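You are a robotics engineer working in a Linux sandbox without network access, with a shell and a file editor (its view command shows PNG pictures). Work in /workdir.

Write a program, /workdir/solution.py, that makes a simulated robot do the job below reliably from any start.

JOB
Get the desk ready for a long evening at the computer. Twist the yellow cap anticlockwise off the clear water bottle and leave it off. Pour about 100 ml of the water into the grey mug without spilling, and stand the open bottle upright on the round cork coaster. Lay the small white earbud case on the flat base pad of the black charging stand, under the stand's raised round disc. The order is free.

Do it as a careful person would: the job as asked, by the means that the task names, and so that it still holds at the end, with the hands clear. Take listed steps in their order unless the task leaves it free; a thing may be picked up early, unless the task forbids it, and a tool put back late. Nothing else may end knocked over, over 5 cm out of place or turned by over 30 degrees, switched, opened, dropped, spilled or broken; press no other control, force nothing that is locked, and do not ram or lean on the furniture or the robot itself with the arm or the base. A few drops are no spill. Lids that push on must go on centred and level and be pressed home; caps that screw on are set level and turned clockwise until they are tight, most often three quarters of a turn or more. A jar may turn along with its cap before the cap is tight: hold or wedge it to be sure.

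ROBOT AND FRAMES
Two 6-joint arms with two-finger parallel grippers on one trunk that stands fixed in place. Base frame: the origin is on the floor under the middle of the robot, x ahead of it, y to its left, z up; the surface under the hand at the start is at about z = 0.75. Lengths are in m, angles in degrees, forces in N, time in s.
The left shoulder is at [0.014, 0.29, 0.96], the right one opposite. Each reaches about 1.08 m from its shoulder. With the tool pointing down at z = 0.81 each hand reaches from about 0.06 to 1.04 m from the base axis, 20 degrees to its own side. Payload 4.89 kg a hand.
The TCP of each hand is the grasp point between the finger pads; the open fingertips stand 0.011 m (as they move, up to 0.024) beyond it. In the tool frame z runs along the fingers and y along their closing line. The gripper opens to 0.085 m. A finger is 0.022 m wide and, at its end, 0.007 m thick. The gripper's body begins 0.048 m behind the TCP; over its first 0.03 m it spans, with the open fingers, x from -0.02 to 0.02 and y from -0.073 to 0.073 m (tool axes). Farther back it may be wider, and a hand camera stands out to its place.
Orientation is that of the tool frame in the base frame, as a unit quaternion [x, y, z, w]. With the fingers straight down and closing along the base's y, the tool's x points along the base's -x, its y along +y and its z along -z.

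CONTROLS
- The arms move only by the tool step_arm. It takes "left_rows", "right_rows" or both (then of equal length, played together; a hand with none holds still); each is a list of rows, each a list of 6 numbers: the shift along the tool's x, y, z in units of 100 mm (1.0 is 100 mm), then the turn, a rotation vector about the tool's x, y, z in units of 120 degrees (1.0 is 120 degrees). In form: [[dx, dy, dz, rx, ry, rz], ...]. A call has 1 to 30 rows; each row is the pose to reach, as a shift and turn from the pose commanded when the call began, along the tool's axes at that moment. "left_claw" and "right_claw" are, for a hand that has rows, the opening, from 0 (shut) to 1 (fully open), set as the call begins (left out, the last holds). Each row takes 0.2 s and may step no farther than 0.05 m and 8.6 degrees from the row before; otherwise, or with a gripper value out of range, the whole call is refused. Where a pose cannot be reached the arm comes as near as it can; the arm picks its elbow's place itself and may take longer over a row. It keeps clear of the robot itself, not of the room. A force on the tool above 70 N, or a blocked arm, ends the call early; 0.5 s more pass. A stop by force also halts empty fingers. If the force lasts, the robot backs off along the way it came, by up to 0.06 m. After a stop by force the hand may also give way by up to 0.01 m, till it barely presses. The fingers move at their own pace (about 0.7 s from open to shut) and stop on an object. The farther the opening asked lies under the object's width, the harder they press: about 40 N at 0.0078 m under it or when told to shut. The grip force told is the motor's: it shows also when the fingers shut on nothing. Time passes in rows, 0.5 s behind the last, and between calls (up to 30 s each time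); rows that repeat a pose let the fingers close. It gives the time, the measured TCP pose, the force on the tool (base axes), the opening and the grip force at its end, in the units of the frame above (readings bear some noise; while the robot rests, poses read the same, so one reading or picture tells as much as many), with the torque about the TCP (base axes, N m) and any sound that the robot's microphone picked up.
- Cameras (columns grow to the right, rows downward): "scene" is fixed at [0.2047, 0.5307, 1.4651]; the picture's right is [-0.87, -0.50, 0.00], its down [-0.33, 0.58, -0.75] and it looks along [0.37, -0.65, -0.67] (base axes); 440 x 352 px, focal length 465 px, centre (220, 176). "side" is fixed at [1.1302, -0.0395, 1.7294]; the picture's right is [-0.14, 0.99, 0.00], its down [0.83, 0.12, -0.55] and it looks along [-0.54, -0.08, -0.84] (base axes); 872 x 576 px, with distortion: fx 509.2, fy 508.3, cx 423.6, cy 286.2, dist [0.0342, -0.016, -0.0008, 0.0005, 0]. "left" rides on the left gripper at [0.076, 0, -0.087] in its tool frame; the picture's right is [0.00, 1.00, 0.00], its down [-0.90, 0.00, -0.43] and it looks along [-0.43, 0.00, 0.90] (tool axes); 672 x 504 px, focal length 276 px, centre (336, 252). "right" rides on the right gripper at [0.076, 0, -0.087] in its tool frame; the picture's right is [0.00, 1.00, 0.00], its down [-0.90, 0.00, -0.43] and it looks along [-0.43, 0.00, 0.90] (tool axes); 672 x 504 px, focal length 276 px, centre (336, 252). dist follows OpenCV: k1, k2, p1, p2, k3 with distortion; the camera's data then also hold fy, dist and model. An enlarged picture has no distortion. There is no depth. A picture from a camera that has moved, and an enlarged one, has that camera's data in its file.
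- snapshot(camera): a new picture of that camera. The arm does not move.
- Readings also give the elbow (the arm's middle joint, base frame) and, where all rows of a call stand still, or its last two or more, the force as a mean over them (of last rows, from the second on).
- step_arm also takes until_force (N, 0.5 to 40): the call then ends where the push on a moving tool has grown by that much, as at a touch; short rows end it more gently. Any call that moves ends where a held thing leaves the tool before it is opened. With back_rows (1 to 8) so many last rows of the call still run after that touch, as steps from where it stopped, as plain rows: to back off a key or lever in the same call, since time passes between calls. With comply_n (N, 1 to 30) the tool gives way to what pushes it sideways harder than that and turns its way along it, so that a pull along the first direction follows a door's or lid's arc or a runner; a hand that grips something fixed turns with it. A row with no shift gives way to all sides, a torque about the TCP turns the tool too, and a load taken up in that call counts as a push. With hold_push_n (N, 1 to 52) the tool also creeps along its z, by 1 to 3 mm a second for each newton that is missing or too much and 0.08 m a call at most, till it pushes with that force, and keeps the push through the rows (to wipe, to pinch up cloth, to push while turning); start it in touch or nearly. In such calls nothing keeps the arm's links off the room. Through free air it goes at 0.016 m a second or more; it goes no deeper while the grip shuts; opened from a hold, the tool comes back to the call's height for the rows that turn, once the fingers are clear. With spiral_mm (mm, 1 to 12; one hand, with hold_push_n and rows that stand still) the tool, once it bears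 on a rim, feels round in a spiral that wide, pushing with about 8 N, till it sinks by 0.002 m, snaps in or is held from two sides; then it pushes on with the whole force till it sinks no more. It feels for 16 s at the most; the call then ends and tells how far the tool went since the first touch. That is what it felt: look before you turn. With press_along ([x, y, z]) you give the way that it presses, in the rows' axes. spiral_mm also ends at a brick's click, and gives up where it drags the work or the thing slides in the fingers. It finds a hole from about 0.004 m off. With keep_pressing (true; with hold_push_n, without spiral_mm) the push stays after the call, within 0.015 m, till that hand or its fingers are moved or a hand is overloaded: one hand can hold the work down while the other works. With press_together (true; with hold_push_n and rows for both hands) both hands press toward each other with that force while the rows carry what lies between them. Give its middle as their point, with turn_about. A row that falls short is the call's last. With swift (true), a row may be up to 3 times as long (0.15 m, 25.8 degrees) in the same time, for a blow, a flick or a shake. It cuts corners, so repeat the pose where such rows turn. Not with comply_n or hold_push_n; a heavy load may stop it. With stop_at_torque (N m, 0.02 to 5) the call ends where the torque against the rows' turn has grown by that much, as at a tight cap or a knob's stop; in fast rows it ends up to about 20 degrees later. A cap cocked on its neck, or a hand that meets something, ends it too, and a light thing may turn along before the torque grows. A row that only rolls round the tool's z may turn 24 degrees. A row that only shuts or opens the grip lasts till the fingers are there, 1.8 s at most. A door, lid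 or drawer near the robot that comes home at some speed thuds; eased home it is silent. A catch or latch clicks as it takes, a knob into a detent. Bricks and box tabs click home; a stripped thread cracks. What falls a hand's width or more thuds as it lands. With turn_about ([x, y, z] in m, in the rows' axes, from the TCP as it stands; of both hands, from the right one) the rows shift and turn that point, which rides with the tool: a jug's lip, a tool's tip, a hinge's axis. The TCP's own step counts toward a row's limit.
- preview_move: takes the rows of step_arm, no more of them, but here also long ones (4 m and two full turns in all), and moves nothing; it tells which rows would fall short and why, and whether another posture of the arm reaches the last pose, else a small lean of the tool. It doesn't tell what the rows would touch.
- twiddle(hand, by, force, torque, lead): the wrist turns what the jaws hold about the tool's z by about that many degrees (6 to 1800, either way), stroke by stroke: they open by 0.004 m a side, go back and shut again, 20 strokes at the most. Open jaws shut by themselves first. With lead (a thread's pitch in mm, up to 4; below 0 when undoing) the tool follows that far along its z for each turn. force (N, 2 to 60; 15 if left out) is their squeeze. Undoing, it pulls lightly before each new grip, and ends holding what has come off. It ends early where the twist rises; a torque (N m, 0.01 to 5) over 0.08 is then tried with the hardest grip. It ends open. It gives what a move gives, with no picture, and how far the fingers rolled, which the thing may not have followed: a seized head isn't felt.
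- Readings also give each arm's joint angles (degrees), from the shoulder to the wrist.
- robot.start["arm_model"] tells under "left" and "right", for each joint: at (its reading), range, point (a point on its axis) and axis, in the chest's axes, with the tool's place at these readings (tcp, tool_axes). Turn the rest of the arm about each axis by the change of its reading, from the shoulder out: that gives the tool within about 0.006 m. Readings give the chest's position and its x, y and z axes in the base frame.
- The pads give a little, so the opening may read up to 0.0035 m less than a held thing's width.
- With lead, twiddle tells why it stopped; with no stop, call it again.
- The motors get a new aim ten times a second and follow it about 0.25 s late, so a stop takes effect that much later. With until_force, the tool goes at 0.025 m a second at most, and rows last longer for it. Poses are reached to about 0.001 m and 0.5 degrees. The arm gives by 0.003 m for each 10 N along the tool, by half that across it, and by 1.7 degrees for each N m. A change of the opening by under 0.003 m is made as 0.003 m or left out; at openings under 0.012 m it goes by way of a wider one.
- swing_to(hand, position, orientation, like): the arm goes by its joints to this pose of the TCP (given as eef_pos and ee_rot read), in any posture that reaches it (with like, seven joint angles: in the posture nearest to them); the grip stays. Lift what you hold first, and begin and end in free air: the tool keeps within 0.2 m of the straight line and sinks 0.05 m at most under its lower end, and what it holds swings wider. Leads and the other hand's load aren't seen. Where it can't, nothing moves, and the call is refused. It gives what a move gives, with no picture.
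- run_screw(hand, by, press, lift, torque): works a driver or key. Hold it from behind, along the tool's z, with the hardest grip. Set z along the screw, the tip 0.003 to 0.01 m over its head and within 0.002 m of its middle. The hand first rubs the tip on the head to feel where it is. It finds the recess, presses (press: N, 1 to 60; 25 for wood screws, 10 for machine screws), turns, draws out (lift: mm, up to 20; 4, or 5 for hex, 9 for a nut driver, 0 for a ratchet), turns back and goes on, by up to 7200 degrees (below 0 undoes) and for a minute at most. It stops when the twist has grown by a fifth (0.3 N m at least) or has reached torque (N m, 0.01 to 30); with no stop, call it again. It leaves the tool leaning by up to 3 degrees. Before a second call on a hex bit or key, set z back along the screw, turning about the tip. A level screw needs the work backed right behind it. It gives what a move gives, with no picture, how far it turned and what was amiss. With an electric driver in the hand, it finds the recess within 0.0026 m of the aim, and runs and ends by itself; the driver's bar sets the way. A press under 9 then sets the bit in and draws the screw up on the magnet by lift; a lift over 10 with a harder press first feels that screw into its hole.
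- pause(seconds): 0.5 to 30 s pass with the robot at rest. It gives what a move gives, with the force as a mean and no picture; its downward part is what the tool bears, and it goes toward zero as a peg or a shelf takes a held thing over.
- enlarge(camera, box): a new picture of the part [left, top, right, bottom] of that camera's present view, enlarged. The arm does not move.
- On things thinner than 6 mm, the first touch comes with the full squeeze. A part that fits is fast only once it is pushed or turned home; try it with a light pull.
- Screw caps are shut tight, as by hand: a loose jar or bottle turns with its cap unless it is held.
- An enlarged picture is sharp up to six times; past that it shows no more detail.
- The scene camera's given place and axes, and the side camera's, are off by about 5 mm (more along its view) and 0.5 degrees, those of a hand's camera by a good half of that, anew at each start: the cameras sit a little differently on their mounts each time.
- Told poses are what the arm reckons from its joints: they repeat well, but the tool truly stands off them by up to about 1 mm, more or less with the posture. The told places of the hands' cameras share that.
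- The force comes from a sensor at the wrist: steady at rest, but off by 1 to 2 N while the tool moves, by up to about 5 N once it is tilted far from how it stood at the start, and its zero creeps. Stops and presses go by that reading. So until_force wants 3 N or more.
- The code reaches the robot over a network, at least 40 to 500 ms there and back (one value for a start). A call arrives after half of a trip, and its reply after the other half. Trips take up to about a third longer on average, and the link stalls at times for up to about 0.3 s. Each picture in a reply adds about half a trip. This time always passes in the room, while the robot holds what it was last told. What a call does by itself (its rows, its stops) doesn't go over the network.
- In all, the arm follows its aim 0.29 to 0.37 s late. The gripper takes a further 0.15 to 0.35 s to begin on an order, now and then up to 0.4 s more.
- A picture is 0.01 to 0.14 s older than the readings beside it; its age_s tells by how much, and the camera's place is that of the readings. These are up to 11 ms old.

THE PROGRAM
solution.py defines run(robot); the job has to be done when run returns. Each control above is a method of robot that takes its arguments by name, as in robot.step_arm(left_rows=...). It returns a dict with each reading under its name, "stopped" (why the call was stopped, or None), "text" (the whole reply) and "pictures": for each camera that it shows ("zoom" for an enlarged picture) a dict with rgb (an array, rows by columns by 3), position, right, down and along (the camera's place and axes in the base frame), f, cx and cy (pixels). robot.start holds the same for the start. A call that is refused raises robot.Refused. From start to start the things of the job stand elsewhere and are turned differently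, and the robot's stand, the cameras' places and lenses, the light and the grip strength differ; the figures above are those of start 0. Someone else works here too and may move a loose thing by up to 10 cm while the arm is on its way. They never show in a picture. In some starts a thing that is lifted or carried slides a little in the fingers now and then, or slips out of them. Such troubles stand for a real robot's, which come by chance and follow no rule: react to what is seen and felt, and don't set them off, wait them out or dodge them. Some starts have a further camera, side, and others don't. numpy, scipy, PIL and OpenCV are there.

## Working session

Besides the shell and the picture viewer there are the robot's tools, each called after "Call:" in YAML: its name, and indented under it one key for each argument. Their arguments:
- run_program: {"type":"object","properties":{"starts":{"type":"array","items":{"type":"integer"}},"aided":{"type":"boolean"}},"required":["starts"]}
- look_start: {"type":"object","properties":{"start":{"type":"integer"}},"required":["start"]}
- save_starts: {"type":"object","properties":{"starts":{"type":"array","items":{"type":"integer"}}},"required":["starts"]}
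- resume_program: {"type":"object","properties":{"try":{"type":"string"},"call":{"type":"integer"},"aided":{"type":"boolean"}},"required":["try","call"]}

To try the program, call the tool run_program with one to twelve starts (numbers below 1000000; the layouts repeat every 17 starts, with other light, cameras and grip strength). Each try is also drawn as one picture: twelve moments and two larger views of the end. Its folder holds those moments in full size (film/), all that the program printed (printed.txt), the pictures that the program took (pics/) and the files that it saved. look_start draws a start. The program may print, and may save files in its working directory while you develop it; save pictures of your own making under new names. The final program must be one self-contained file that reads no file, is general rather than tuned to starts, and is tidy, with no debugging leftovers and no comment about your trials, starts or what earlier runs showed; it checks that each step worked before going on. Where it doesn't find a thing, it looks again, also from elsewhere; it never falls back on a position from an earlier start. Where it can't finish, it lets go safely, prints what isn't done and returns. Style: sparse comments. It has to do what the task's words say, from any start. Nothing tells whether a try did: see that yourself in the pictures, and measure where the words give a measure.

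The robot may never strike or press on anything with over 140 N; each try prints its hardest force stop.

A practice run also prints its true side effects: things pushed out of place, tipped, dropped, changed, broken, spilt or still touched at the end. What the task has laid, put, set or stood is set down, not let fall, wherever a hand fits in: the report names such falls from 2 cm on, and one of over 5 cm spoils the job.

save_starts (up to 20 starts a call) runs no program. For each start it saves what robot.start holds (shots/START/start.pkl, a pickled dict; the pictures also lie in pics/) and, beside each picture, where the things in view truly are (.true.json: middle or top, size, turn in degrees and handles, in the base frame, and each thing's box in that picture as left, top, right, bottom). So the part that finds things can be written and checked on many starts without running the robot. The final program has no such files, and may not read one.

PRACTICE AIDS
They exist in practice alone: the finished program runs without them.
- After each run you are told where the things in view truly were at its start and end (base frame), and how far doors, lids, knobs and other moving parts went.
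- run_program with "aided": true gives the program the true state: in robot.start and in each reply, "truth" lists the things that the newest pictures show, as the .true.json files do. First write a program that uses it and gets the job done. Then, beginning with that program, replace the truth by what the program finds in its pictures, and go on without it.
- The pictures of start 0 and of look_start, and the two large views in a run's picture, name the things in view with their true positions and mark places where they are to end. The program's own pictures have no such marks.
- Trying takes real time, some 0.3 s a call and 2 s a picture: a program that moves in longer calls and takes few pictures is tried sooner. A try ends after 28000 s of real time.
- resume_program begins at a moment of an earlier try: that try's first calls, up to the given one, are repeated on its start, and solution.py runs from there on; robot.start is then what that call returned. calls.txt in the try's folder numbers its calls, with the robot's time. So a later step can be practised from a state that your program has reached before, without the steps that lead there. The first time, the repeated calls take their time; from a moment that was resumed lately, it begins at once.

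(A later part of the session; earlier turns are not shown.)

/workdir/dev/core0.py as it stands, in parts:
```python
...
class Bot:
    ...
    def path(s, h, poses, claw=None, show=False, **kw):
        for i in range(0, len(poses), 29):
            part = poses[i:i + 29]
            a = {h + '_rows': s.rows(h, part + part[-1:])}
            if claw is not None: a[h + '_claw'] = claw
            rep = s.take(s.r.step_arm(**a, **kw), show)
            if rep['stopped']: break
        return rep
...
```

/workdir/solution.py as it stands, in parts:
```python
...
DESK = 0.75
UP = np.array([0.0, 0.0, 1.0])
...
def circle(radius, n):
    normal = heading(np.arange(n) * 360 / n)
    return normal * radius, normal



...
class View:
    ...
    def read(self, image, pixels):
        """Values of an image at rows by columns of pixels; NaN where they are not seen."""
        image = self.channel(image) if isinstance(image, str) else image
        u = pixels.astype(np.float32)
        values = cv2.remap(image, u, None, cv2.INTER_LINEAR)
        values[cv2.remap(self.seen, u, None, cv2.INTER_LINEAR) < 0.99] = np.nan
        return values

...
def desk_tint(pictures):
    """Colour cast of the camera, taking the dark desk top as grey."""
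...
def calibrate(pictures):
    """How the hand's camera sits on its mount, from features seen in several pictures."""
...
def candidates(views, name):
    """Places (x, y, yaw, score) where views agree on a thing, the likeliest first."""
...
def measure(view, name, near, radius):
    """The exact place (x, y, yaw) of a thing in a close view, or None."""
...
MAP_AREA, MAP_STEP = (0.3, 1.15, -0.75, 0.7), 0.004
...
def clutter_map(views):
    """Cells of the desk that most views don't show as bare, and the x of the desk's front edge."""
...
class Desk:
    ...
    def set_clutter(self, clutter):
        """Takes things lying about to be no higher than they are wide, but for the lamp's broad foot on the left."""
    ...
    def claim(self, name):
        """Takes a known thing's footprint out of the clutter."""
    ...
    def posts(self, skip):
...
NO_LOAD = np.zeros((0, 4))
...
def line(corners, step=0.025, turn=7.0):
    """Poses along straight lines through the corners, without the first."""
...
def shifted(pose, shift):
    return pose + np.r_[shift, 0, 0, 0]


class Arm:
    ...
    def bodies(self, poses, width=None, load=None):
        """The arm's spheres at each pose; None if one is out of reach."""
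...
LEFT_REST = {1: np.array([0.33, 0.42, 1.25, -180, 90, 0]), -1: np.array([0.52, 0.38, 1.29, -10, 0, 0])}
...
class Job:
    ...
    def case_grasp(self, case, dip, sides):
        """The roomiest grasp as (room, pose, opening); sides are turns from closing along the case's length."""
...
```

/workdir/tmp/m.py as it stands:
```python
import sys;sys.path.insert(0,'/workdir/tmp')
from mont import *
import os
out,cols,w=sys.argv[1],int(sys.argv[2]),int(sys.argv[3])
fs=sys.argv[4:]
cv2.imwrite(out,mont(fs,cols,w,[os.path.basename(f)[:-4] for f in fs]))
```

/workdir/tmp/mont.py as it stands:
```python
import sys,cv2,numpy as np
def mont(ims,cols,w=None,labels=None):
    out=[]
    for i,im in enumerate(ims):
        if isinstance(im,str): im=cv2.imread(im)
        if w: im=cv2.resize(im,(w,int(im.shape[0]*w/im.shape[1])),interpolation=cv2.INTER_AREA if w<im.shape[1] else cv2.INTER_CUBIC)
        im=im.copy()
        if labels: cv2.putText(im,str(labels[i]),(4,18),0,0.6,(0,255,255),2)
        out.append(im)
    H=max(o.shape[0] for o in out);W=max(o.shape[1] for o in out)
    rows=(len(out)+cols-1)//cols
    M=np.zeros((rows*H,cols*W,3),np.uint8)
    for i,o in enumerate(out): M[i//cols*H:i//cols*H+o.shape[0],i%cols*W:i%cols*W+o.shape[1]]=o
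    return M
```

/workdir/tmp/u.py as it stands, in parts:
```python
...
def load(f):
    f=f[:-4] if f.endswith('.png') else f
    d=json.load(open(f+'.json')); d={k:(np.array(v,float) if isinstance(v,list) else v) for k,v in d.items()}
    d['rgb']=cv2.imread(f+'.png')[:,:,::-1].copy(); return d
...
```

View /workdir/tmp/a.png

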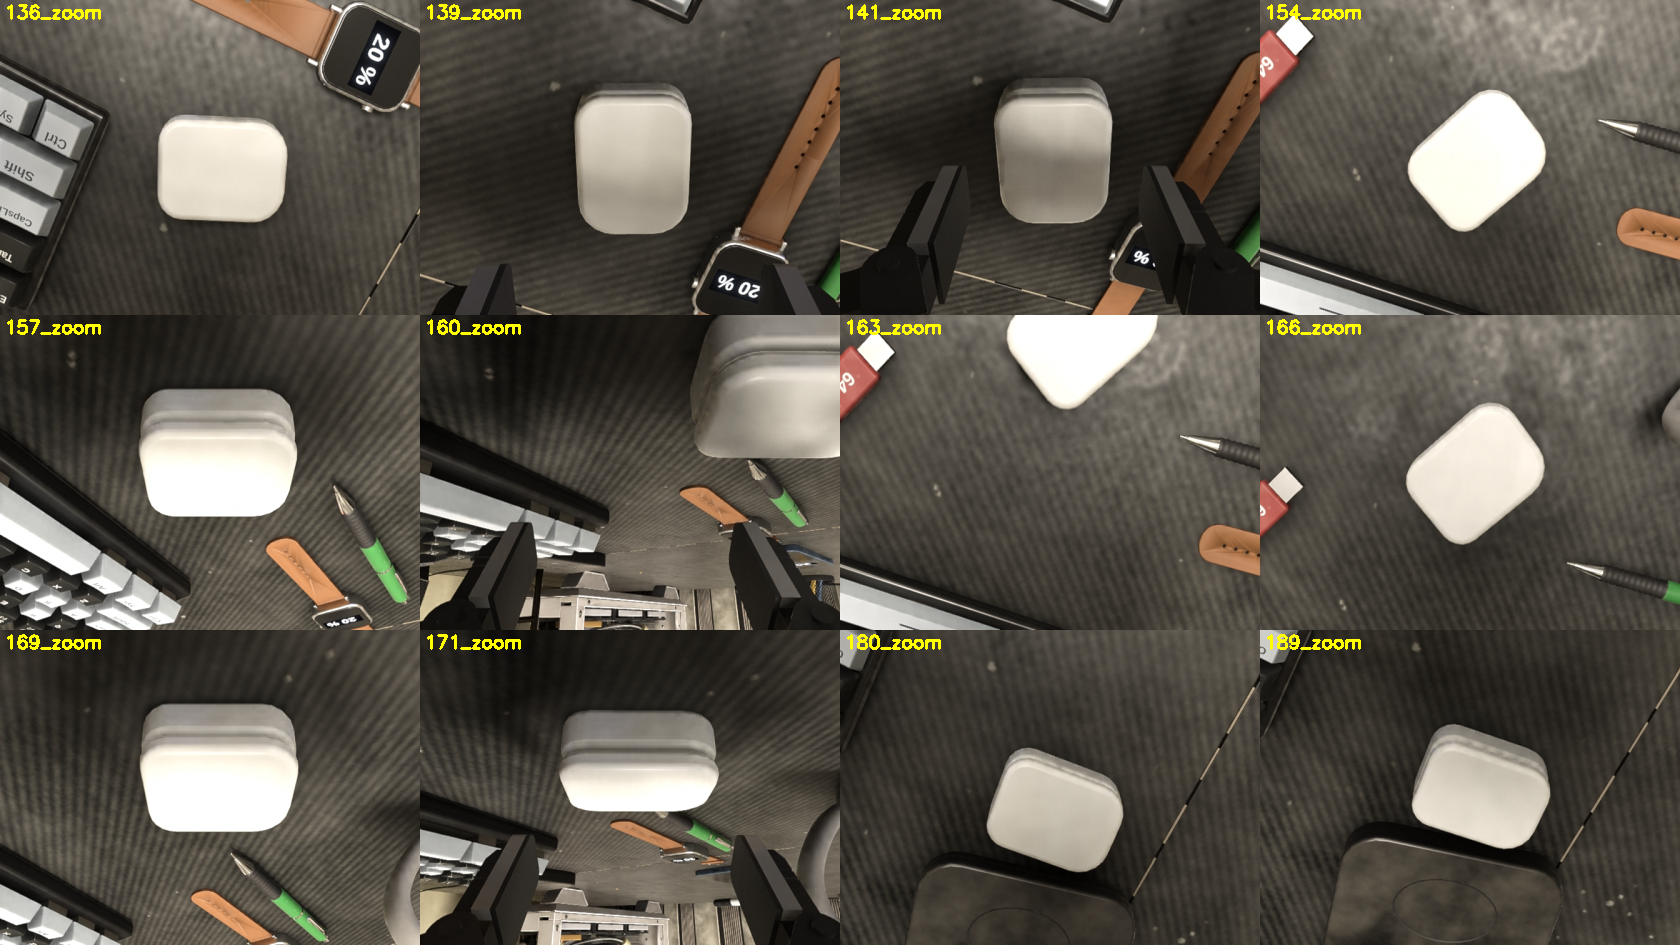

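```bash
cd /workdir && cp tmp/final_049.py solution.py; P=runs/052_start139/pics; python3 tmp/m.py tmp/a.png 3 560 $P/132_zoom.png $P/134_zoom.png $P/187_zoom.png $P/185_zoom.png $(ls runs/052_start138/pics/*zoom.png | tail -n 5 | head -n 2); cat dev/st.py; grep -n "stand" -A12 shots/3/pics/000_side.true.json | head -n 60; cat tmp/fake.py
```

```text
def restored(robot, **places):
    job = Job(robot)
    l, r, desk, eye = job.left, job.right, job.desk, job.eye
    l.flip = 1 if l.angles[5] > 0 else -1
    l.pose = np.r_[l.position, bearing(l.axes[:, 2]), 0, 0]
    r.pose = np.r_[r.position, bearing(r.axes[:, 1]) - 90, math.degrees(math.asin(min(-r.axes[2, 2], 1))), 180]
    eye.mount, eye.tint, eye.views, eye.capped = np.array([-0.0011770028304539343, -0.00020187726436395623, 0.001843928713792331, 0.0004067893941464175, 0.00320964967639441, -0.00445477587251728]), np.array([1.048671841621399, 1.0212409496307373, 0.9276679754257202]), [], False
    desk.front = 0.4240000000000001
    desk.set_clutter(np.unpackbits(np.frombuffer(bytes.fromhex('00000000000000000000000000000000000000000000000000000000000000000000000000000000000000000000000000000000000000000000000000000000000000000000000000000000000000000000000000000000000000000000000000000000000000000000000000000000000000000000000000000000000000000000000000000000000000000000000000000000000000000000000000000000000000000000000000000000000000000000000000000000000000000000000000000000000000000000000000000000000000000000000000000000000000000000000000000000000000000000000000000000000000000000000000000000000000000000000000000000000000000000000000000000000000000000000000000000000000000000000000000000000000000000000000000000000000000000000000000000000000000000000000000000000000000000000000000000000000000000000000000000000000000000000000000000000000000000000000000000000000000000000000000000000000000000000000000000000000000000000000000000000000000000000000000000000000000000000000000000000000000000000000000000000000000000000000000000000000000000000000000000000000000000000000000000000000000000000000000000000000000000000000000000000000000000000000000000000000000000000000000000000000000000000000000000000000000000000000000000000000000000000000000000000000000000000000000000000000000000000000000000000000000000000000000000000000000000000000000000000000000000000000000000000000000000000000000000000000000000000000000000000000000000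0000000000000000000000000000000000000000000000000000000000000000000000000000000000000000000000000000000000000000000000000000000000000000000000000000000000000000000000000000000000000000000000000000000000000000000000000000000000000000000000000000000000000000000000000000000000000000000000000000000000000000000000000000000000000000000000000000000000000000000000000000000000000000000000000000000000000000000000000000000000000000000000000000000000000000000000000000000000000000000000000000000000000000000000000000000000000000000000000000000000000000000000000000000000000000000000000000000000000000000000000000000000000000000000000000000000000000000000000000000000000000000000000000000000000000000000000000000000000000000000000000000000000000000000000000000000000000000000000000000000000000000000000000000000000000000000000000000000000000000000000000000000000000000000000000000000000000000000000000000000000000000000000000000000000000000000000000000000000000000000000000000000000000000000000000000000000000000000000000000000000000000000000000000000000000000000000000000000000000000000000000000000000000000000000000000000000000000000000000000000000000000000000000000000000000000000000000000000000000000000000000000000000000000000000000000000000000000000000000000000000000000000000000000000000000000000000000000000000000000000000000000000000000000000000000000000000000000000000000000000000000000000000000000000000000000000000000000000000000000000000000000000000000000000000000000000000000000000000000000000000000000000000000000000000000000000000000000000000000000000000000000000000000000000000000000000000000000000000000000000000000000000000000000000000000000000000000000000000000000000000000000000000000000000000000000000000000000000000000000000001fe00000000000000000000000000000000000000000000000000000000000000000000000000000000000000003f800000000000000000000000000000000000000000000000000000000000000000000000000000000000000007f80000000000000000000000000000000000000000000000000000000000000000000000000000000000000000ffc00000000000000000000000000000000000000000000000000000000000000000000000000000000000000007f80000000000000000000000000000000000000000000000000000000fc0000000000000000000000000000000798000000000000000000000000000000000000000000000000000000fff0000000000000000000000000000000700000000000000000000000000000000000000000000000600000007fff8000000000000000000000000000001c0000000000000000000000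000000000000000000000000fc0000003ffff800000000000000000000000000000380000000000000000000000000000000000000000000007fc000000fffff80000000000000000000000000000070000000000000000000000000000000000000000000000ff8000001fffff800000000000000000000000000000c0000000000000000000000000000000000000000000000fb0000003fffff800000000000000000001fa0000003c0000000000000000000000000000000000000000000000e6000000ffffff00000000000000000001fff8000003000000000000000000000000000000000000000000000018c000001ffffff0000000000000000000ffffc0000060000000000000000000000000000000000000000000000208000007fffffe0000000000000000007ffffe00000c003000000000000000000000000000000000000000000000000000ffffffc000000000000000001fffffe000018006000000000000000000000000000000000000000000000000001ffffffc00000000000000001ffffffe00003b0fc000000000000000000000000000000000000000000000000003ffffff800000000000000007ffffffe00007fff8000000000000000000000000000000000000000000000000007ffffff00000000000000000fffffffe0000ffff000000000000000000000000000000000000000000000000000ffffffe00000000000000003fffffffe00010040000000000000000000000000000000000000000000000000001ffffffc0000000000000000ffffffffe00000000000000000000000000000000000000000000000000000000003ffffff00000000000000003ffffffffe00000000000000000000000000000000000000000000000000000000003fffffe0000000000000000fffffffffc00200000000000000000000000000000000000000000000000000000007fffffc0000000000000003fffffffffc0060000000000000000000000000000000000000000000000000000000ffffff00000000000000007fffffffff801f8000000000000000000000000000000000000000000000000000001fffffe0000000000000000ffffffffff801f8000000000000000000000000000000000000000000000000000001fffff80000000000000003fffffffffff80f80f0000000000000000000000000000000000000000000000000001ffffe00000000000000007fffffffffff83f8fe0000000000000000000000000000000000000000000000000001ffff80000000000000001fffffffffffffffffc0000000000000000000003f80000000000000000000000000001fffe00000000000000003fffffffffffffffff8000000000000000000001c300000000000000000000000000000fff000000000000000007fffffffffffffffff000000000000000000001f00000000000000000000000000000007fc00000000000000000fffffffffffffffffe00000000000000000001f4000000000000000000000000000000000000000000000000000fffffffffffffffffc0000000000000000001ff0000000000000000000000000000000000000000000000000001fffffffffffffffff8000000000000000000ffc00160000000000000000000000000000000000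00000000000001fffffffffffffffff0000000000000000007ffd003e000000000000000000000000000000000000000000000003ffffffffffffffffe000000000000000003fffe007e000000000000000000000000000000000000000000000007ffffffffffffffffc00000000000000000ffffe00f8000000000000000000000000000000000000000000000007ffffffffffffffff800000000000000001ffffe03ff00000000000000000000000000000000000000000000000fffffffffffffffff000000000000000001ffffe3fff00000000000000000000000000000000000000000000000ffffffffffffffffe000000000000000003ffffffffe00000000000000000000000000000000000000000000001ffffffffffffffffc000000000000000003ffffffff0000fc000000000000000000000000000000000000000001ffffffffffffffff8000000000000000007fffffffe000ff8000000000000000000000000000000000000000003ffffffffffffffff0000000000000000007fffffff0003ff8000000000000000000000000000000000000000001fffffffffffffffe000000000000000000fffffffc000fff0000000000000000000000000000000000000000001fffffffffffffffc000000000000000000ffffffe0001ffe0000000000000000000000000000000000000000003fffffffffffffff80000000000000000007fffff80003ffe0000000000000000000000000000000000000000003fffffffffffffff00000000000000000007ffffe00007ffc0000000000000000000000000000000000000000003ffffffffffffffe00000000000000000001fffe00000fffc0000000000000000000000000000000000000000000fffff813ffffffc000000000000000000038bf800000fff800000000000000000000000000000000000000000007fffe003ffffff800000000000000000007870000001fff000000000000000000000000000000000000000000007fff000fffffff000000000000000000007000000003fff0000000000000000000000000000000000000000000017f8000ffffffe00000000000000000000f000000003ffe000000000000000000000000000000000000000000000000000ffffffc00000000000000000001f000000007ffc000000000000000000000000000000000000000000000000001ffffff800000000000000000001e00000000fff0000000000000000000000000000000000000000000000000003ffffff000000000000000000001e00000000ffc0000000000000000000000000000000000000000000000000003fffffe000000000000000000001c00000001ff00000000000000000000000000000000000000000000000000007fffffc000000000000000000001800000001f00000000000000000000000000000000000000000000000000000ffffff8000000000000000000000000000000000000000000000000000000000000000000000000000000000000ffffff0000000000000000000000000000000000000000000000000000000000000000000000000000000000003fffffe0000000000000000000000000000000000000000000000000000000000000000000000000000000000007fffffc00000001f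000000000000000000000000000001be000000000000001e0000000000000000000000000c0ffffff800000007fc00000000000000000000000007fffff80000000000007ff0000000000000000000000000e3ffffff00000001fffe000000000001e00000000fe0ffffff0000000000007fff0000000000000000000000001f7fffffe00000003ffffff0000000003c00000000780fffff800000000003ffffe0000000000000000000000001fffffffc00000007ffffff800000000fc00000000101680000000000001ffffffc0000000000000000000000003fffffff80000001fffffffc00000003f00000000000000000000000003fffffff80000000000000180000000403fffffff00000003fffffffe0000000fe000000000000000000008001fffffffff000000000000001e0000001807ffffffe00000007ffffffff0000003fc000000000000000088038007ffffffffe000000000000001e0000002007ffffffc0000000fffffffff8000007f0000000000000001ffe07080fffffffffc000000000007003f000000c007ffffff80000001ffffffffffffc01fe000000000000000fffffff01fffffffffc00000000020f803f800001000fffffff00000003fffffffffffff83f8000000000017fffffffffe01fffffffff8000000000dffc07fc00002000ffffffe00000007fffffffffffff8ff00000000001fffffffffffc03fffffffff00000000019ffe0fff0000c003ffffffc0000000ffffffffffffffdfc00000000007fffffffffff807ffffffffe0000000003bffe0fff8001000fffffff80000001ffffffffffffffff00000000000ffffffffffff00fffffffffc0000000007bfff9fffc002000fffffff00000003fffffffffffffffe00000000001fffffffffffe01fffffffff800000000077fffffffc000003ffffffe00000001fffffffffffffff800000000003ffffffffffe803fffffffff8000000000e3fffffffc000003ffffffc00000000007ffffffffffc4000000000001ffeb3fff000003fffffffff0000000000e3fffffff8000007ffffff8000000000073ffc01ffff0000000000000000003ff8000007ffffffffc0000000001c1fffffff8040007ffffff0000000000000e8001fffe0000000000000000000b4000000ffffffff80000000000181ffffffffcc000ffffffe0000000000000000003ff0000000000000000000000000001fffffff000000000000180fffffffff00013fffffc0000000000000000000000000000000000000000000000001fffff20000000000000180ffffffffe00701fffff80000000000000000000000000000000000000000000000003fffe000000000000000100ffffffffc00e03fffff00000000000000000000000000000000000000000000000007ff80000000000000000001ffffffffc03c03ffffe00000000000000000000000000000000000000000000000007c00000000000000000003fffffffff80f81fffffc00000000000000000000000000000000000000000000000000000000000000000000003fffffffff80f83fffff800000000000000000000000000000000000000000000000000000000000000000000003fffffffff07f1ffffff000000000000000007f2000000000000000000000000000000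0000000000000000000007fffffffff0ffffffffe0017f800000000000ffffff1c00000000000000000000000000000000000000000000007fffffffff9ffffffffc07fffc00000fc0003ffffffff40e00000000000000002000000000000000000000000003fffffffff1ffffffff8fffffc00007fe0007ffffffffffffff7f080000000006000000000000000000000000003ffffffffe3ffffffffffffffe0001ffc001ffffffffffffffffffc000000000c000000000000000000000000001ffffffffe3fffffffffe0fffc0007ffc007ffffffffffffffffff80000000038000000000000000000000000001ffe3ffffc7ffffffffe0003fe000fff800fffffffffffffffffff00000000030000000000000000000000000000ffe1ffffcffffffff800003ff003fff801ffffffffffffffffffe000000000e0000000000000000000000000000ffc0fffffffffffff000001ff01ffff002ffffffffffffffffffc000000000c0000000000000000000000000000ff80ffffffffffffe000001ff07fffe001ffffffffffffffffff800000000000000000000000000000000000001ff807fffffffffffc000001fffffffc003ffffffffffffffffff000000000000000000000000000000000000003ff003fffffffffff8000000fffffff800ffffffffffffffffffe000000000000000000000000000000000000003fe003fffffffffff0000000fffffff001ffffffffffffffffffc00000000000000000000000000000000000000ffe007ffffffffffe00000007fffffe003ffffffffffffffffff800000000000000000000000000000000000000ffe0007fffffffffc00000007fffffc007ffffffffffffffffff000000000000000000000000000000000000001ff80007fffffffff800000007fffff8007fffffffffffffffffe000000000000000000000000000000000000001ff00003fffffffff00000000ffffff001ffffffffffffffffffc000000000000000000000000000000000000003ff00003ffffffffe00000003fffffe001ffffffffffffffffff8000000000000000000000000000000000000007fe00001ffffffffc00000007fffffc007ffffffffffffffffff000000000200000000000000000000000000000ffc00003ffffffff80000001ffffff800ffffffffffffffffffe000000000e00000000000000000000000000003ff80000fffffffff00000003fffffe000ffffffffffffffffffc000000001c00000000000000000000000000007ff80001ffffffffe0000000ffffff8000ffffffffffffffffff8000000003800000000000000000000000000001fc00003ffffffffc0000001fffffe0003ffffffffffffffffff0000000007000000000000000000000000000000e000007ffffffff80000003fffff90007fffffffffffffffffe000000000e000000000000000000000000000000000000fffffffff0000000fffffe6000ffffffffffffffffffc000000001c000000000000000000000000000000000001ffffffffe0000001fffffb8003ffffffffffffffffff800000000100000000000000000000000000000000000018fffffffc0000003ffffff0007ffffffffffffffffff0000000006000000000000000000000000000000000000307ffffff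8000000ffffffc000ffffffffffffffffffe000000000e000000000000000000000000000000000000603ffffff0000001ffffff8000ffbfffffffffffffffc000000001c000000000000000000000000000000000000c01fffffe0000003ffffff0003fe7fffffffffffffff80000000038000000000000000000000000000000000001001fffffc000000ffffffc0007f8e7ffffffffffffff00000000070000000000000000000000000000000000000000fffff8000001ffffff80001a003fffffffffffffe000000007e00000000000000000000000000000000000000007ffff0000003ffffff000000007fffffffff9fff00000007ffc00000000000000000000000000000000000180007fffe0000007fffffe000000000bfffffffe01cc000000ffff8000000000000000000000000000000000007c0003fffc000001ffffff8000000000434037dfe0000000007ffff000000000000000000000000000000000000fc0001fff8000003fffffe000000000000000000000000003fffffe000000000000000000000000000000000003fe0001fff0000007ffffe000000000000000000000000000ffff000000000000000000000000000000000000007fe0000ffe000000fffff0000000000000000000000000003ff8000000000000000000000000000000000000000fff00007fc000001ffffe0000000000000000000000000007e00000000000000000000000000000000000000003fff80003f8000007ffff8000000000000000000000000001e000000000000000000000000000000000000000003fff80003f0000007ffff0000000000000000000000000001800000000000000000000000000000000000000000ffff80001e000000ffffc0000000000000000000000000002000000000000000000000000000000000000000001ffff80001c000001ffff00000000000000000000000000004000000000000000000000000000000000000000003ffffc00008000003fffe00000000000000000000000000008000000000000000000000000000000000000000007ffffc00000000007fff80000000000000000000000000001000000000000000038000000000000000000000000fffffe00000000007bfc00000000000000000000000000002000000000000000070000000000000000000000001fffffe000000000003e0000000000000000000000000000000000000000000000f0000000000000000000000003ffffff00000000000000000000000000000000000000000000000000000000001e000000000000000000000000fffffff800000000000000000000000000000000000000000000000000000000000000000000000000000000001fffffffc00000000000000000000000000000000000000000000000000000000000000000000000000000000003fffffffc000000000000000000000000000000000000000000c0000000000000000000000000000000000000003fffffffc000000000000000000000000000000000000000001c0000000000000000000000000000000000000007fffffffe000000000000000000000000000000000000000007c000000000000000000000000000000000000001ffffffffe00000000000000000000000000000000000000001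f81800000000000000000000000000000000000033fffffffe00000000000000000000000000000000000000007e0f000000000000000000000000000000000000003ffffffff0000000000000000000000000000000000000000000f000000000000000000000000000000000000003ffffffff0000000000000000000000000000000000000000001e000000000000000000000000000000000000007fffffffe0000000000000000000000000000000000000000001e000000000000000000000000000000000000007fffffffc0000000000000000000000000000000000000000003e0000006d800000000000000000000000000000ffffffff8000000000000000000000000000000000000000001fc000003fffe0900000000000000000000000003ffffffff0000000000000000000000000000000000000000003fc00003ffffffffc000000000000000000000187fffffffe0000000000000000000000000000000000000000043fa00003ffffffffffebe40000000000000000f0c3ffffffc00000000000000000000000000000000000000000c7fc0000fffffffffffffff8023000cfff00003fc03fff7ff8000000000000000000000000000000000000000038ffc0001fffffffffffffffffffeffffffe001fff01ffe7ff0000000000000000000000000000000000000000079efc0003fffffffffffffffffffffffffffe0ffff81ffeffe00000000000000000000000000000000000000000f00f80007fffffffffffffffffffffffffffffffffc1ffe7fc00000000000000000000000000000000000000001f21f0000fffffffffffffffffffffffffffffffffff1ffeff800000000000000000000000000000000000000037cf3e0003fffffffffffffffffffffffffffffffffff9ffc7f00000000000000000000000000000000000000003f1fff0003ffffffffffffffffffffffffffffffffffffffc7e00000000000000000000000000000000000000000839fc0007ffffffffffffffffffffffffffffffffffffffc7c000000000000000000000000000000000000000018f1f8000fffffffffffffffffffffffffffffffffffffcfc7800000000002000000000000000000000000000007fe1f0001fffffffffffffffffffffffffffffffffffffe18300000000000e00000000000000000000000000800ffc180003ffffffffffffffffffffffffffffffffffffff80600000000007e00000000000000000000000007003ff8380003ffffffffffffffffffffffffffffffffffffff8000000000000fe000000000000000000000000fc007fe0700007ffffffffffffffffffffffffffffffffffffffe000000000000ff808000000000000000000007f0007f80e00007fffffffffffffffffffffffffffffffffffffff000000000000ff83000000000000000000001fe0001001c0000ffffffffffffffffffffffffffffffffffffffffc00000000000ff8600000000000000000000ffc000000380001ffffffffffffffffffffffffffffffffffffffffc00000000000fff800000000000000000001ffc0000007c0001ffffffffffffffffffffffffffffffffffffffff800000000000fffd00000000000000000003ff8000001f8020fffffffffffffffffffffffffffffff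ffffffffff000000000000ffff0000000000000000000fff0000001c007fffffffffffffffffffffffffffffffffffffffffe000000000000ffff000000000bc0000001fffe0000007800efffffffffffffffffffffffffffffffffffffffffc000000000000fffe000000003f80000007fffc0000007001dfffffffffffffffffffffffffffffffffffffffff8000000000000fffc00000000380000001ffff0000000e003bfffffffffffffffffffffffffffffffffffffffff0000000000031fffe00000000000000007fffe0000001c005fffffffffffffffffffffffffffffffffffffffffe0000000000077fffe0000000000000001ffff808000010001fffffffffffffffffffffffffffffffffffffffffc000000000007fffff00000000000005ffffff038000000003fffffffffffffffffffffffffffffffffffffffff8000000000007fffff0000000000003ffffffe3f8000000007fffffffffffffffffffffffffffffffffffffffff000000000000ffffffe000000000007ffffffcffff80000007ffffffffffffffffffffffffffffffffffffffffe000000000000ffffffffc04e000003fffffffffffff200000fffffffffffffffffffffffffffffffffffffffffc000000000000ffffffff81ff803f07fffffffffffffc00001fffffffffffffffffffffffffffffffffffffffff8000000000001ffffffff07fffc7e0fffffffffffffff00003fffffffffffffffffffffffffffffffffffffffff0000000000007fffffffe7fffffff7ffffffffffffffff8007ffffffffffffffffffffffffffffffffffffffffe'), np.uint8))[:77319].reshape((213, 363)) > 0)
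    desk.places = {k: np.array(v) for k, v in {'bottle': [0.49000000000000016, -0.04399999999999937, 0.0], 'mug': [0.5880000000000003, -0.3839999999999997, 0.0], 'coaster': [0.5040000000000002, 0.11400000000000077, 0.0], 'case': [0.6260000000000003, -0.25399999999999956, 15.0]}.items()}
    for n in list(desk.places):
        desk.claim(n)
    for k, v in places.items():
        if v is None: del desk.places[k]
        else: desk.places[k] = np.array(v, float)
    return job


def truth(job, tag):
    T = job.robot.snapshot(camera='right').get('truth') or []
    T = T['things'] if isinstance(T, dict) else T
    log(tag, job.right.position - [0, 0, DESK], job.right.width, [{k: v for k, v in t.items() if k not in ('box', 'name', 'size', 'camera', 'handles')} for t in T if 'earbud' in t['name']])
1:{"time_s": 0.0, "things": [{"name": "water bottle", "centre": [0.47, 0.054, 0.856], "size": [0.064, 0.064, 0.213], "yaw": 143.0, "tilt": 0, "foot_top_z": [0.75, 0.963], "box": [309, 244, 356, 368]}, {"name": "mug", "centre": [0.57, -0.126, 0.797], "size": [0.116, 0.078, 0.095], "yaw": -38.0, "tilt": 0, "foot_top_z": [0.75, 0.845], "handles": [[0.612, -0.159, 0.805]], "box": [288, 367, 353, 459]}, {"name": "coaster", "top": [0.494, 0.166, 0.756], "size": [0.08, 0.08], "yaw": 87.0}, {"name": "earbud case", "centre": [0.795, -0.076, 0.758], "size": [0.058, 0.044, 0.016], "yaw": 112.0, "tilt": 0, "foot_top_z": [0.75, 0.766], "box": [484, 460, 520, 494]}, {"name": "charging stand base pad", "top": [0.947, -0.024, 0.767], "size": [0.07, 0.056], "yaw": -79.0}, {"name": "lid", "centre": [0.47, 0.054, 0.96], "size": [0.032, 0.032, 0.013], "yaw": 143.0, "tilt": 0, "foot_top_z": [0.953, 0.966], "box": [315, 231, 338, 249]}, {"name": "coaster", "centre": [0.494, 0.166, 0.753], "size": [0.1,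 0.1, 0.006], "yaw": 87.0, "tilt": 0, "foot_top_z": [0.75, 0.756], "box": [354, 306, 412, 341]}]}
import sys,os,json,glob,pickle,time,collections
sys.path.insert(0,'/workdir/tmp'); os.chdir('/workdir/tmp')
src=open('/workdir/solution.py').read()
G={}; exec(src,G); globals().update({k:v for k,v in G.items() if not k.startswith('__')})
def layout(n):
    T={}
    for s in (n,n+17):
      for f in glob.glob(f'/workdir/shots/{s}/pics/*.true.json'):
        d=json.load(open(f)); d=d['things'] if isinstance(d,dict) else d
        for t in d: T[t['name']+('_top' if 'top' in t else '')]=t
    m=T['mug']
    return dict(bottle=np.r_[T['water bottle']['centre'][:2],0],mug=np.r_[(np.array(m['centre'])-0.019*heading(m['yaw']))[:2],0],handle=m['yaw'],coaster=np.r_[T['coaster_top']['top'][:2],0],case=np.r_[T['earbud case']['centre'][:2],wrap(T['earbud case']['yaw'],180)],stand=np.r_[T['charging stand base pad_top']['top'][:2],11])
if not os.path.exists('clutter.pkl'):
    import t2
    V,tr,T=t2.getrun('/workdir/runs/009_start34'); d=Desk(); c,fr=clutter_map(V); d.set_clutter(c)
    for n in ('bottle','mug','coaster','case'): d.places[n]=tr[n]; d.claim(n)
    pickle.dump((d.clutter,fr),open('clutter.pkl','wb'))
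C0,F0=pickle.load(open('clutter.pkl','rb'))
def clutter_for(L):
    dx,dy=L['stand'][0]-0.947,L['stand'][1]+0.074
    M=np.float32([[1,0,dy/MAP_STEP],[0,1,dx/MAP_STEP]])
    return cv2.warpAffine(C0.astype(np.uint8),M,C0.shape[::-1],flags=cv2.INTER_NEAREST)>0,F0+dx
def randomlayout(rng):
    L=layout(int(rng.integers(17))); c,fr=clutter_for(L); D=cv2.distanceTransform((~c).astype(np.uint8),cv2.DIST_L2,5)*MAP_STEP
    R=dict(bottle=.035,mug=.05,coaster=.052,case=.038)
    while True:
        N=dict(L); N['handle']=rng.uniform(-180,180)
        for n in R:
            a=rng.uniform(0,360); N[n]=L[n]+rng.uniform(0,0.1)*heading(a)
        N['case'][2]=rng.uniform(-90,90)
        H=at(N['mug'])+0.06*heading(N['handle'])
        if all(on_map(D,N[n][0],N[n][1])>R[n]+0.004 and N[n][0]>fr+R[n]-0.012 for n in R) and all(apart(N[a],N[b])>R[a]+R[b]+0.012 for a in R for b in R if a<b) and all(apart(H,N[n])>R[n]+0.028 for n in R if n!='mug') and apart(N['case'],N['stand'])>0.12: return N
class Refused(Exception): pass
class Fake:
    Refused=Refused
    def __init__(s,L,n=0):
        s.L=L; st=pickle.load(open(f'/workdir/shots/{n}/start.pkl','rb')); s.s={k:v for k,v in st.items() if k!='pictures'}; s.start=dict(st); s.held={}; s.t=0; s.ml=0; s.v=380; s.job=None; s.carry=collections.defaultdict(float)
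    def rep(s,**k):
        for side,arm in (('left',s.job.left),('right',s.job.right)):
            p=np.array(s.s[side+'_eef_pos']); R=Rotation.from_quat(s.s[side+'_ee_rot']).as_matrix()
            r=reach(p*arm.mirror,R*np.outer(arm.mirror,arm.mirror),s.flip if side=='left' else 1)
            if r is not None: q=r[0].tolist(); s.s[side+'_joint angles']=q[:2]+[0]+q[2:]
        return dict(s.s,**dict(dict(stopped=None,text=''),**k))
    flip=1
    def step_arm(s,until_force=None,**k):
        side='left' if 'left_rows' in k else 'right'; rows=np.array(k[side+'_rows']); assert len(rows)<=30
        d=np.diff(np.vstack([np.zeros(6),rows]),axis=0); assert np.linalg.norm(d[:,:3],axis=1).max()<=0.5,'long row'
        Rs=Rotation.from_rotvec(np.vstack([np.zeros(3),rows[:,3:]])*120,degrees=True); assert np.degrees((Rs[:-1].inv()*Rs[1:]).magnitude()).max()<=8.6,'fast turn'
        s.t+=0.2*len(rows)+0.8
        p=np.array(s.s[side+'_eef_pos']); R=Rotation.from_quat(s.s[side+'_ee_rot'])
        if side in s.held: s.carry[s.held[side][0]]=max(s.carry[s.held[side][0]],(p+R.apply(rows[:,:3]/10))[:,2].max())
        p=p+R.apply(rows[-1,:3]/10); R=R*Rs[-1]; stopped=None
        if side in s.held and until_force:
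            n=s.held[side][0]; z={'case':.7745+0.017*(apart(p,s.L['stand'])<0.03),'cap':.776,'bottle':.84+.006*(apart(p,s.L['coaster'])<0.03)}[n]
            if p[2]<z-0.001: p[2]=z; stopped='the force on the tool changed'
        s.s[side+'_eef_pos']=p.tolist(); s.s[side+'_ee_rot']=R.as_quat().tolist(); M=R.as_matrix()
        if side+'_claw' in k:
            w=k[side+'_claw']*0.085
            if w==0 and side not in s.held:
                n='bottle' if side=='left' else 'case'
                if apart(p,s.L[n])<0.01: s.held[side]=(n,s.L[n][2]-bearing(M[:,1]),0.061 if side=='left' else (0.056 if abs(wrap(s.L[n][2]-bearing(M[:,1]),180))<45 else 0.043))
            if side in s.held:
                if w>s.held[side][2]:
                    n,a,_=s.held.pop(side); s.L[n]=np.r_[p[:2],wrap(a+bearing(M[:,1]),180)]
                else: w=s.held[side][2]
            s.s[side+'_width']=w
        if side=='left' and side in s.held:
            s.L['bottle']=np.r_[p[:2],0]
            h=np.interp(np.degrees(np.arccos(np.clip(M[2,0],-1,1))),HOLDS_TILT,HOLDS_ML)
            if h<s.v: s.ml+=s.v-h; s.v=h
        return s.rep(stopped=stopped)
    def pause(s,seconds): s.t+=seconds; return s.rep()
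    def swing_to(s,hand,position,orientation,like): s.s[hand+'_eef_pos']=position; s.s[hand+'_ee_rot']=orientation; s.flip=-1; return s.rep()
    def twiddle(s,**k):
        s.held['right']=('cap',0,0.031); s.s['right_width']=0.031
        s.s['right_ee_rot']=(Rotation.from_quat(s.s['right_ee_rot'])*Rotation.from_rotvec([0,0,-170],degrees=True)).as_quat().tolist()
        return s.rep(text='it has come off')
    def snapshot(s,camera): return {'pictures':{camera:None}}
    def enlarge(s,camera,box): return {'pictures':{'zoom':None}}
def play(L,n=0,verbose=False):
    L={k:np.copy(v) for k,v in L.items()}; r=Fake(L,n); out=[]; lines=[]
    G['log']=lambda *a: lines.append(' '.join(str(x) for x in a))
    G['print']=lambda *a: out.append(' '.join(map(str,a)))
    G['View']=lambda *a: type('V',(),{'eye':np.zeros(3)})(); G['calibrate']=lambda p: 0; G['desk_tint']=lambda p: 0
    G['clutter_map']=lambda v: clutter_for(L)
    key=lambda n: {'puck':'stand','neck':'bottle','case on edge':'case'}.get(n,n)
    G['candidates']=lambda v,n: [np.r_[L[key(n)],1]]
    G['spot']=lambda v,n,near=None,*a,**k: [np.r_[1,L[key(n)]]]
    G['measure']=lambda v,n,near,radius=0.15,*a,**k: L[key(n)].copy() if n!='case on edge' and key(n) in L and apart(L[key(n)],near)<radius else None
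    G['case_shows']=lambda *a: True; cnt=iter(range(999)); G['lid_is_down']=lambda *a: None if os.environ.get('SAG') and next(cnt)==1 else False; G['ring_in_hand']=lambda *a: RING_HELD+SLID; G['lid_side']=lambda *a: None; G['measure_stand']=lambda *a: L['stand'].copy(); G['water_in']=lambda *a: r.ml; G['handle_bearing']=lambda *a: float(L['handle'])
    for k,v in EXTRA.items(): G[k]=v(L,r)
    class J(Job):
        def __init__(s,robot): super().__init__(robot); robot.job=s
    G['Job']=J
    t=time.time(); G['run'](r)
    if verbose: print('\n'.join(l for l in lines if not l.startswith(('glance','water','weight','stopped'))))
    ok=apart(L['case'],L['stand'])<0.008 and apart(L['bottle'],L['coaster'])<0.005 and 90<r.ml<110
    return ok,f"{'ok ' if ok else 'BAD'} sim {r.t:.0f}s cpu {time.time()-t:.0f}s regrasp {sum('upright' in l for l in lines)} carry { {k:round(float(v)-0.75,2) for k,v in r.carry.items()} } {(out,[l for l in lines if l.startswith('trouble')]) if not ok or any(l.startswith('trouble') for l in lines) else ''}"
EXTRA={}
SLID=np.array(eval(os.environ.get('SLID','0,0,0')))
if os.path.exists('extra.py'): exec(open('extra.py').read())
if __name__=='__main__':
    a=sys.argv[1]
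    if a=='all':
        for n in range(int(sys.argv[2]),17,2): print(n,play(layout(n),n)[1],flush=True)
    elif a=='rand':
        bad=0
        for k in range(int(sys.argv[2]),int(sys.argv[3])):
            L=randomlayout(np.random.default_rng(k)); ok,t=play(L,k%17); bad+=not ok
            if not ok: print(k,t,{n:np.round(v,3).tolist() for n,v in L.items()},flush=True)
        print('bad',bad)
    elif a=='r': k=int(sys.argv[2]); print(play(randomlayout(np.random.default_rng(k)),k%17,True)[1])
    else: print(play(layout(int(a)),int(a),True)[1])
```

View /workdir/tmp/a.png

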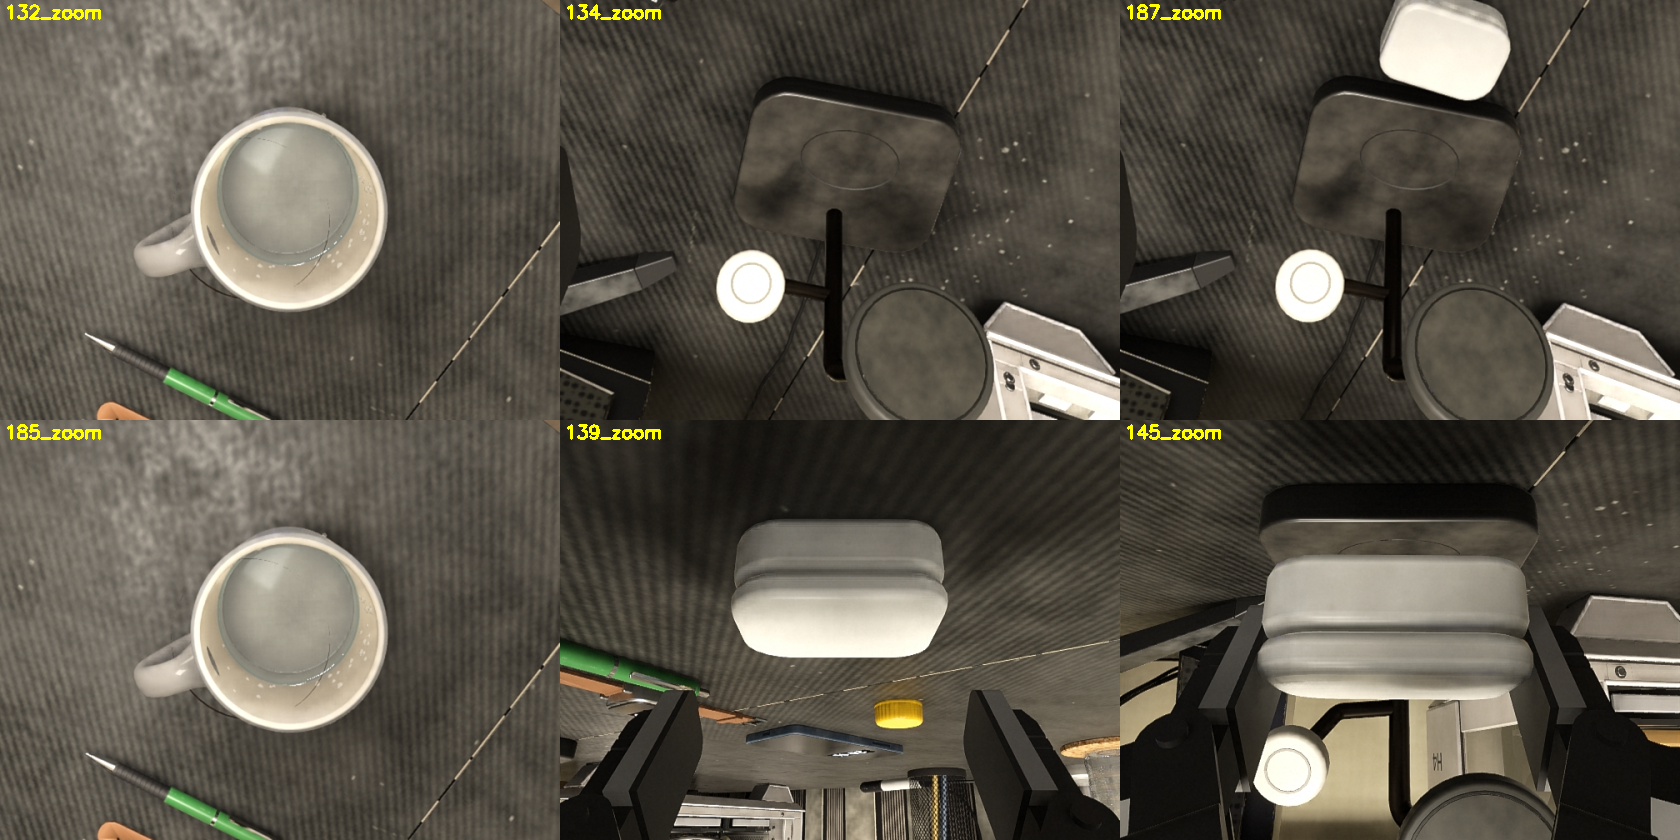

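```bash
cd /workdir && ls -t tmp/*.py | head -60 | tr '\n' ' '; grep -l "packbits" tmp/*.py; cat tmp/u.py | head -30
```

```text
tmp/final_049.py tmp/t34.py tmp/fix1.py tmp/t35.py tmp/probe2.py tmp/probe1.py tmp/t31.py tmp/t33.py tmp/final_048.py tmp/t32.py tmp/mkstate.py tmp/extra.py tmp/final_029.py tmp/ed.py tmp/t30.py tmp/final_024.py tmp/lint.py tmp/t2.py tmp/t28.py tmp/t27.py tmp/fake.py tmp/t26.py tmp/t25.py tmp/n.py tmp/t24.py tmp/t23.py tmp/t22.py tmp/t21.py tmp/t20.py tmp/t19.py tmp/t17.py tmp/t18.py tmp/t16.py tmp/t15.py tmp/t14.py tmp/t13.py tmp/t12.py tmp/t9.py tmp/t11.py tmp/t10.py tmp/s.py tmp/t8.py tmp/t7.py tmp/why.py tmp/t6.py tmp/t5.py tmp/t4.py tmp/t3.py tmp/t1.py tmp/u.py tmp/m.py tmp/mont.py tmp/mkstate.py
import sys; sys.path.insert(0,'/workdir/dev'); sys.path.insert(0,'/workdir/tmp')
from mont import mont
import json,cv2,numpy as np,glob,pickle,os,math
def load(f):
    f=f[:-4] if f.endswith('.png') else f
    d=json.load(open(f+'.json')); d={k:(np.array(v,float) if isinstance(v,list) else v) for k,v in d.items()}
    d['rgb']=cv2.imread(f+'.png')[:,:,::-1].copy(); return d
def ray(p,u):
    d=p['along']+p['right']*(u[0]-p['cx'])/p['f']+p['down']*(u[1]-p['cy'])/p['f']; return d/np.linalg.norm(d)
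def tri(obs):
    A=np.zeros((3,3));b=np.zeros(3)
    for p,u in obs:
        d=ray(p,u);M=np.eye(3)-np.outer(d,d);A+=M;b+=M@p['position']
    return np.linalg.solve(A,b)
def pj(pic,P):
    d=np.asarray(P,float)-pic['position'];z=d@pic['along']
    return np.stack([pic['cx']+pic['f']*(d@pic['right'])/z,pic['cy']+pic['f']*(d@pic['down'])/z],-1)
def plane(p,o,a,b,n,res):
    g=(np.arange(n)-n/2)*res
    P=np.asarray(o)+g[None,:,None]*np.asarray(a)+g[:,None,None]*np.asarray(b)
    u=pj(p,P).astype(np.float32)-0.5
    return cv2.remap(p['rgb'],u[...,0],u[...,1],cv2.INTER_LINEAR)[:,:,::-1].copy()
def grid(im,res,step=0.01):
    n=im.shape[0];o=im.copy()
    for k in range(-30,31):
        x=int(round(n/2+k*step/res)); c=(0,255,255) if k%5==0 else (0,255,0)
        cv2.line(o,(x,0),(x,n),c,1);cv2.line(o,(0,x),(n,x),c,1)
    return cv2.addWeighted(im,0.75,o,0.25,0)
```

```bash
cd /workdir && cat > tmp/t36.py <<'EOF'
import sys,warnings,glob,pickle; sys.path.insert(0,'/workdir/tmp'); warnings.simplefilter('ignore')
from u import load
exec(open('/workdir/solution.py').read())
R='/workdir/runs/052_start139'
pics=[load(f) for f in sorted(glob.glob(R+'/pics/*_right.png'))[:6]]
m,t=calibrate(pics),desk_tint(pics[1:]); V=[View(p,m,t) for p in pics[1:]]; c,fr=clutter_map(V)
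class Rb:
    Refused=Exception; start=pickle.load(open('/workdir/shots/3/start.pkl','rb'))
job=Job(Rb()); d=job.desk; d.set_clutter(c); d.front=fr
for n in ('bottle','mug','coaster','case'): d.places[n]=candidates(V,n)[0][:3]; d.claim(n)
d.places['stand']=np.array([0.947,-0.024,11]); d.claim('stand'); d.places['bottle']=np.array([0.496,0.165,0]); d.handle=-38
case=measure(View(load(R+'/pics/189_zoom.png'),m,t),'case',np.array([0.88,-0.036,0]),0.07); print(case)
d.places['case']=case; d.claim('case')
l,r=job.left,job.right
l.flip=-1; l.pose=LEFT_REST[-1]
if __name__=='__main__':
  for dip,sides in ((50,(0,180)),(90,(0,90,180,270))):
    room,pose,op=job.case_grasp(case,dip,sides); print(dip,room,pose,op)
    for skip in (('stand',),('clutter',),('stand','clutter')): print('  ',skip,r.room(line([shifted(pose,0.1*UP),pose]),('top','case')+skip,op,NO_LOAD).round(4))
    B=r.bodies([pose],op,NO_LOAD)[0]; g=d.room(B,('top','case')); print(B[g.argsort()[:4]].round(3),np.sort(g)[:4])
  im=np.zeros(d.clutter.shape+(3,),np.uint8)
  for k,(h,D) in enumerate(d.layers): im[D<=0]=60+50*k
  im=cv2.resize(im,None,fx=4,fy=4,interpolation=0)
  px=lambda p:(int((p[1]-MAP_AREA[2])/MAP_STEP*4),int((p[0]-MAP_AREA[0])/MAP_STEP*4))
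  for p in d.posts(()): cv2.circle(im,px(p),int(p[2]/MAP_STEP*4),(0,255,0))
  room,pose,op=job.case_grasp(case,50,(0,180))
  for s in r.bodies([pose],op,NO_LOAD)[0]:
    if s[2]-s[3]<DESK+0.05: cv2.circle(im,px(s),int(s[3]/MAP_STEP*4),(255,100,0))
  cv2.imwrite('/workdir/tmp/a.png',im)
EOF
python3 tmp/t36.py
```

```text
[ 8.81446597e-01 -3.69928530e-02 -8.60425962e+01]
50 -0.01190981954663604 [ 8.78453750e-01 -3.71998975e-02  7.74500000e-01  3.95740380e+00
  5.00000000e+01  1.80000000e+02] 0.07400000000000001
   ('stand',) [ 0.0592  0.0343  0.0096 -0.0117]
   ('clutter',) [0.0132 0.0132 0.0132 0.0068]
   ('stand', 'clutter') [0.0695 0.0467 0.0252 0.0068]
[[ 0.754 -0.046  0.794  0.018]
 [ 0.631 -0.08   0.881  0.05 ]
 [ 0.889  0.004  0.769  0.004]
 [ 0.772 -0.045  0.816  0.018]] [-0.01169942  0.00678247  0.01315976  0.01437462]
90 -0.024210403221317664 [ 8.81446597e-01 -3.69928530e-02  7.74500000e-01  3.95740380e+00
  9.00000000e+01  1.80000000e+02] 0.07400000000000001
   ('stand',) [0.0663 0.0536 0.041  0.0269]
   ('clutter',) [ 0.0016 -0.0165 -0.024  -0.024 ]
   ('stand', 'clutter') [0.095 0.095 0.095 0.095]
[[ 0.921 -0.034  0.872  0.024]
 [ 0.881 -0.037  0.924  0.043]
 [ 0.881 -0.037  0.894  0.04 ]
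 [ 0.879 -0.007  0.869  0.03 ]] [-0.024      -0.00978396 -0.00817147 -0.0018486 ]
```

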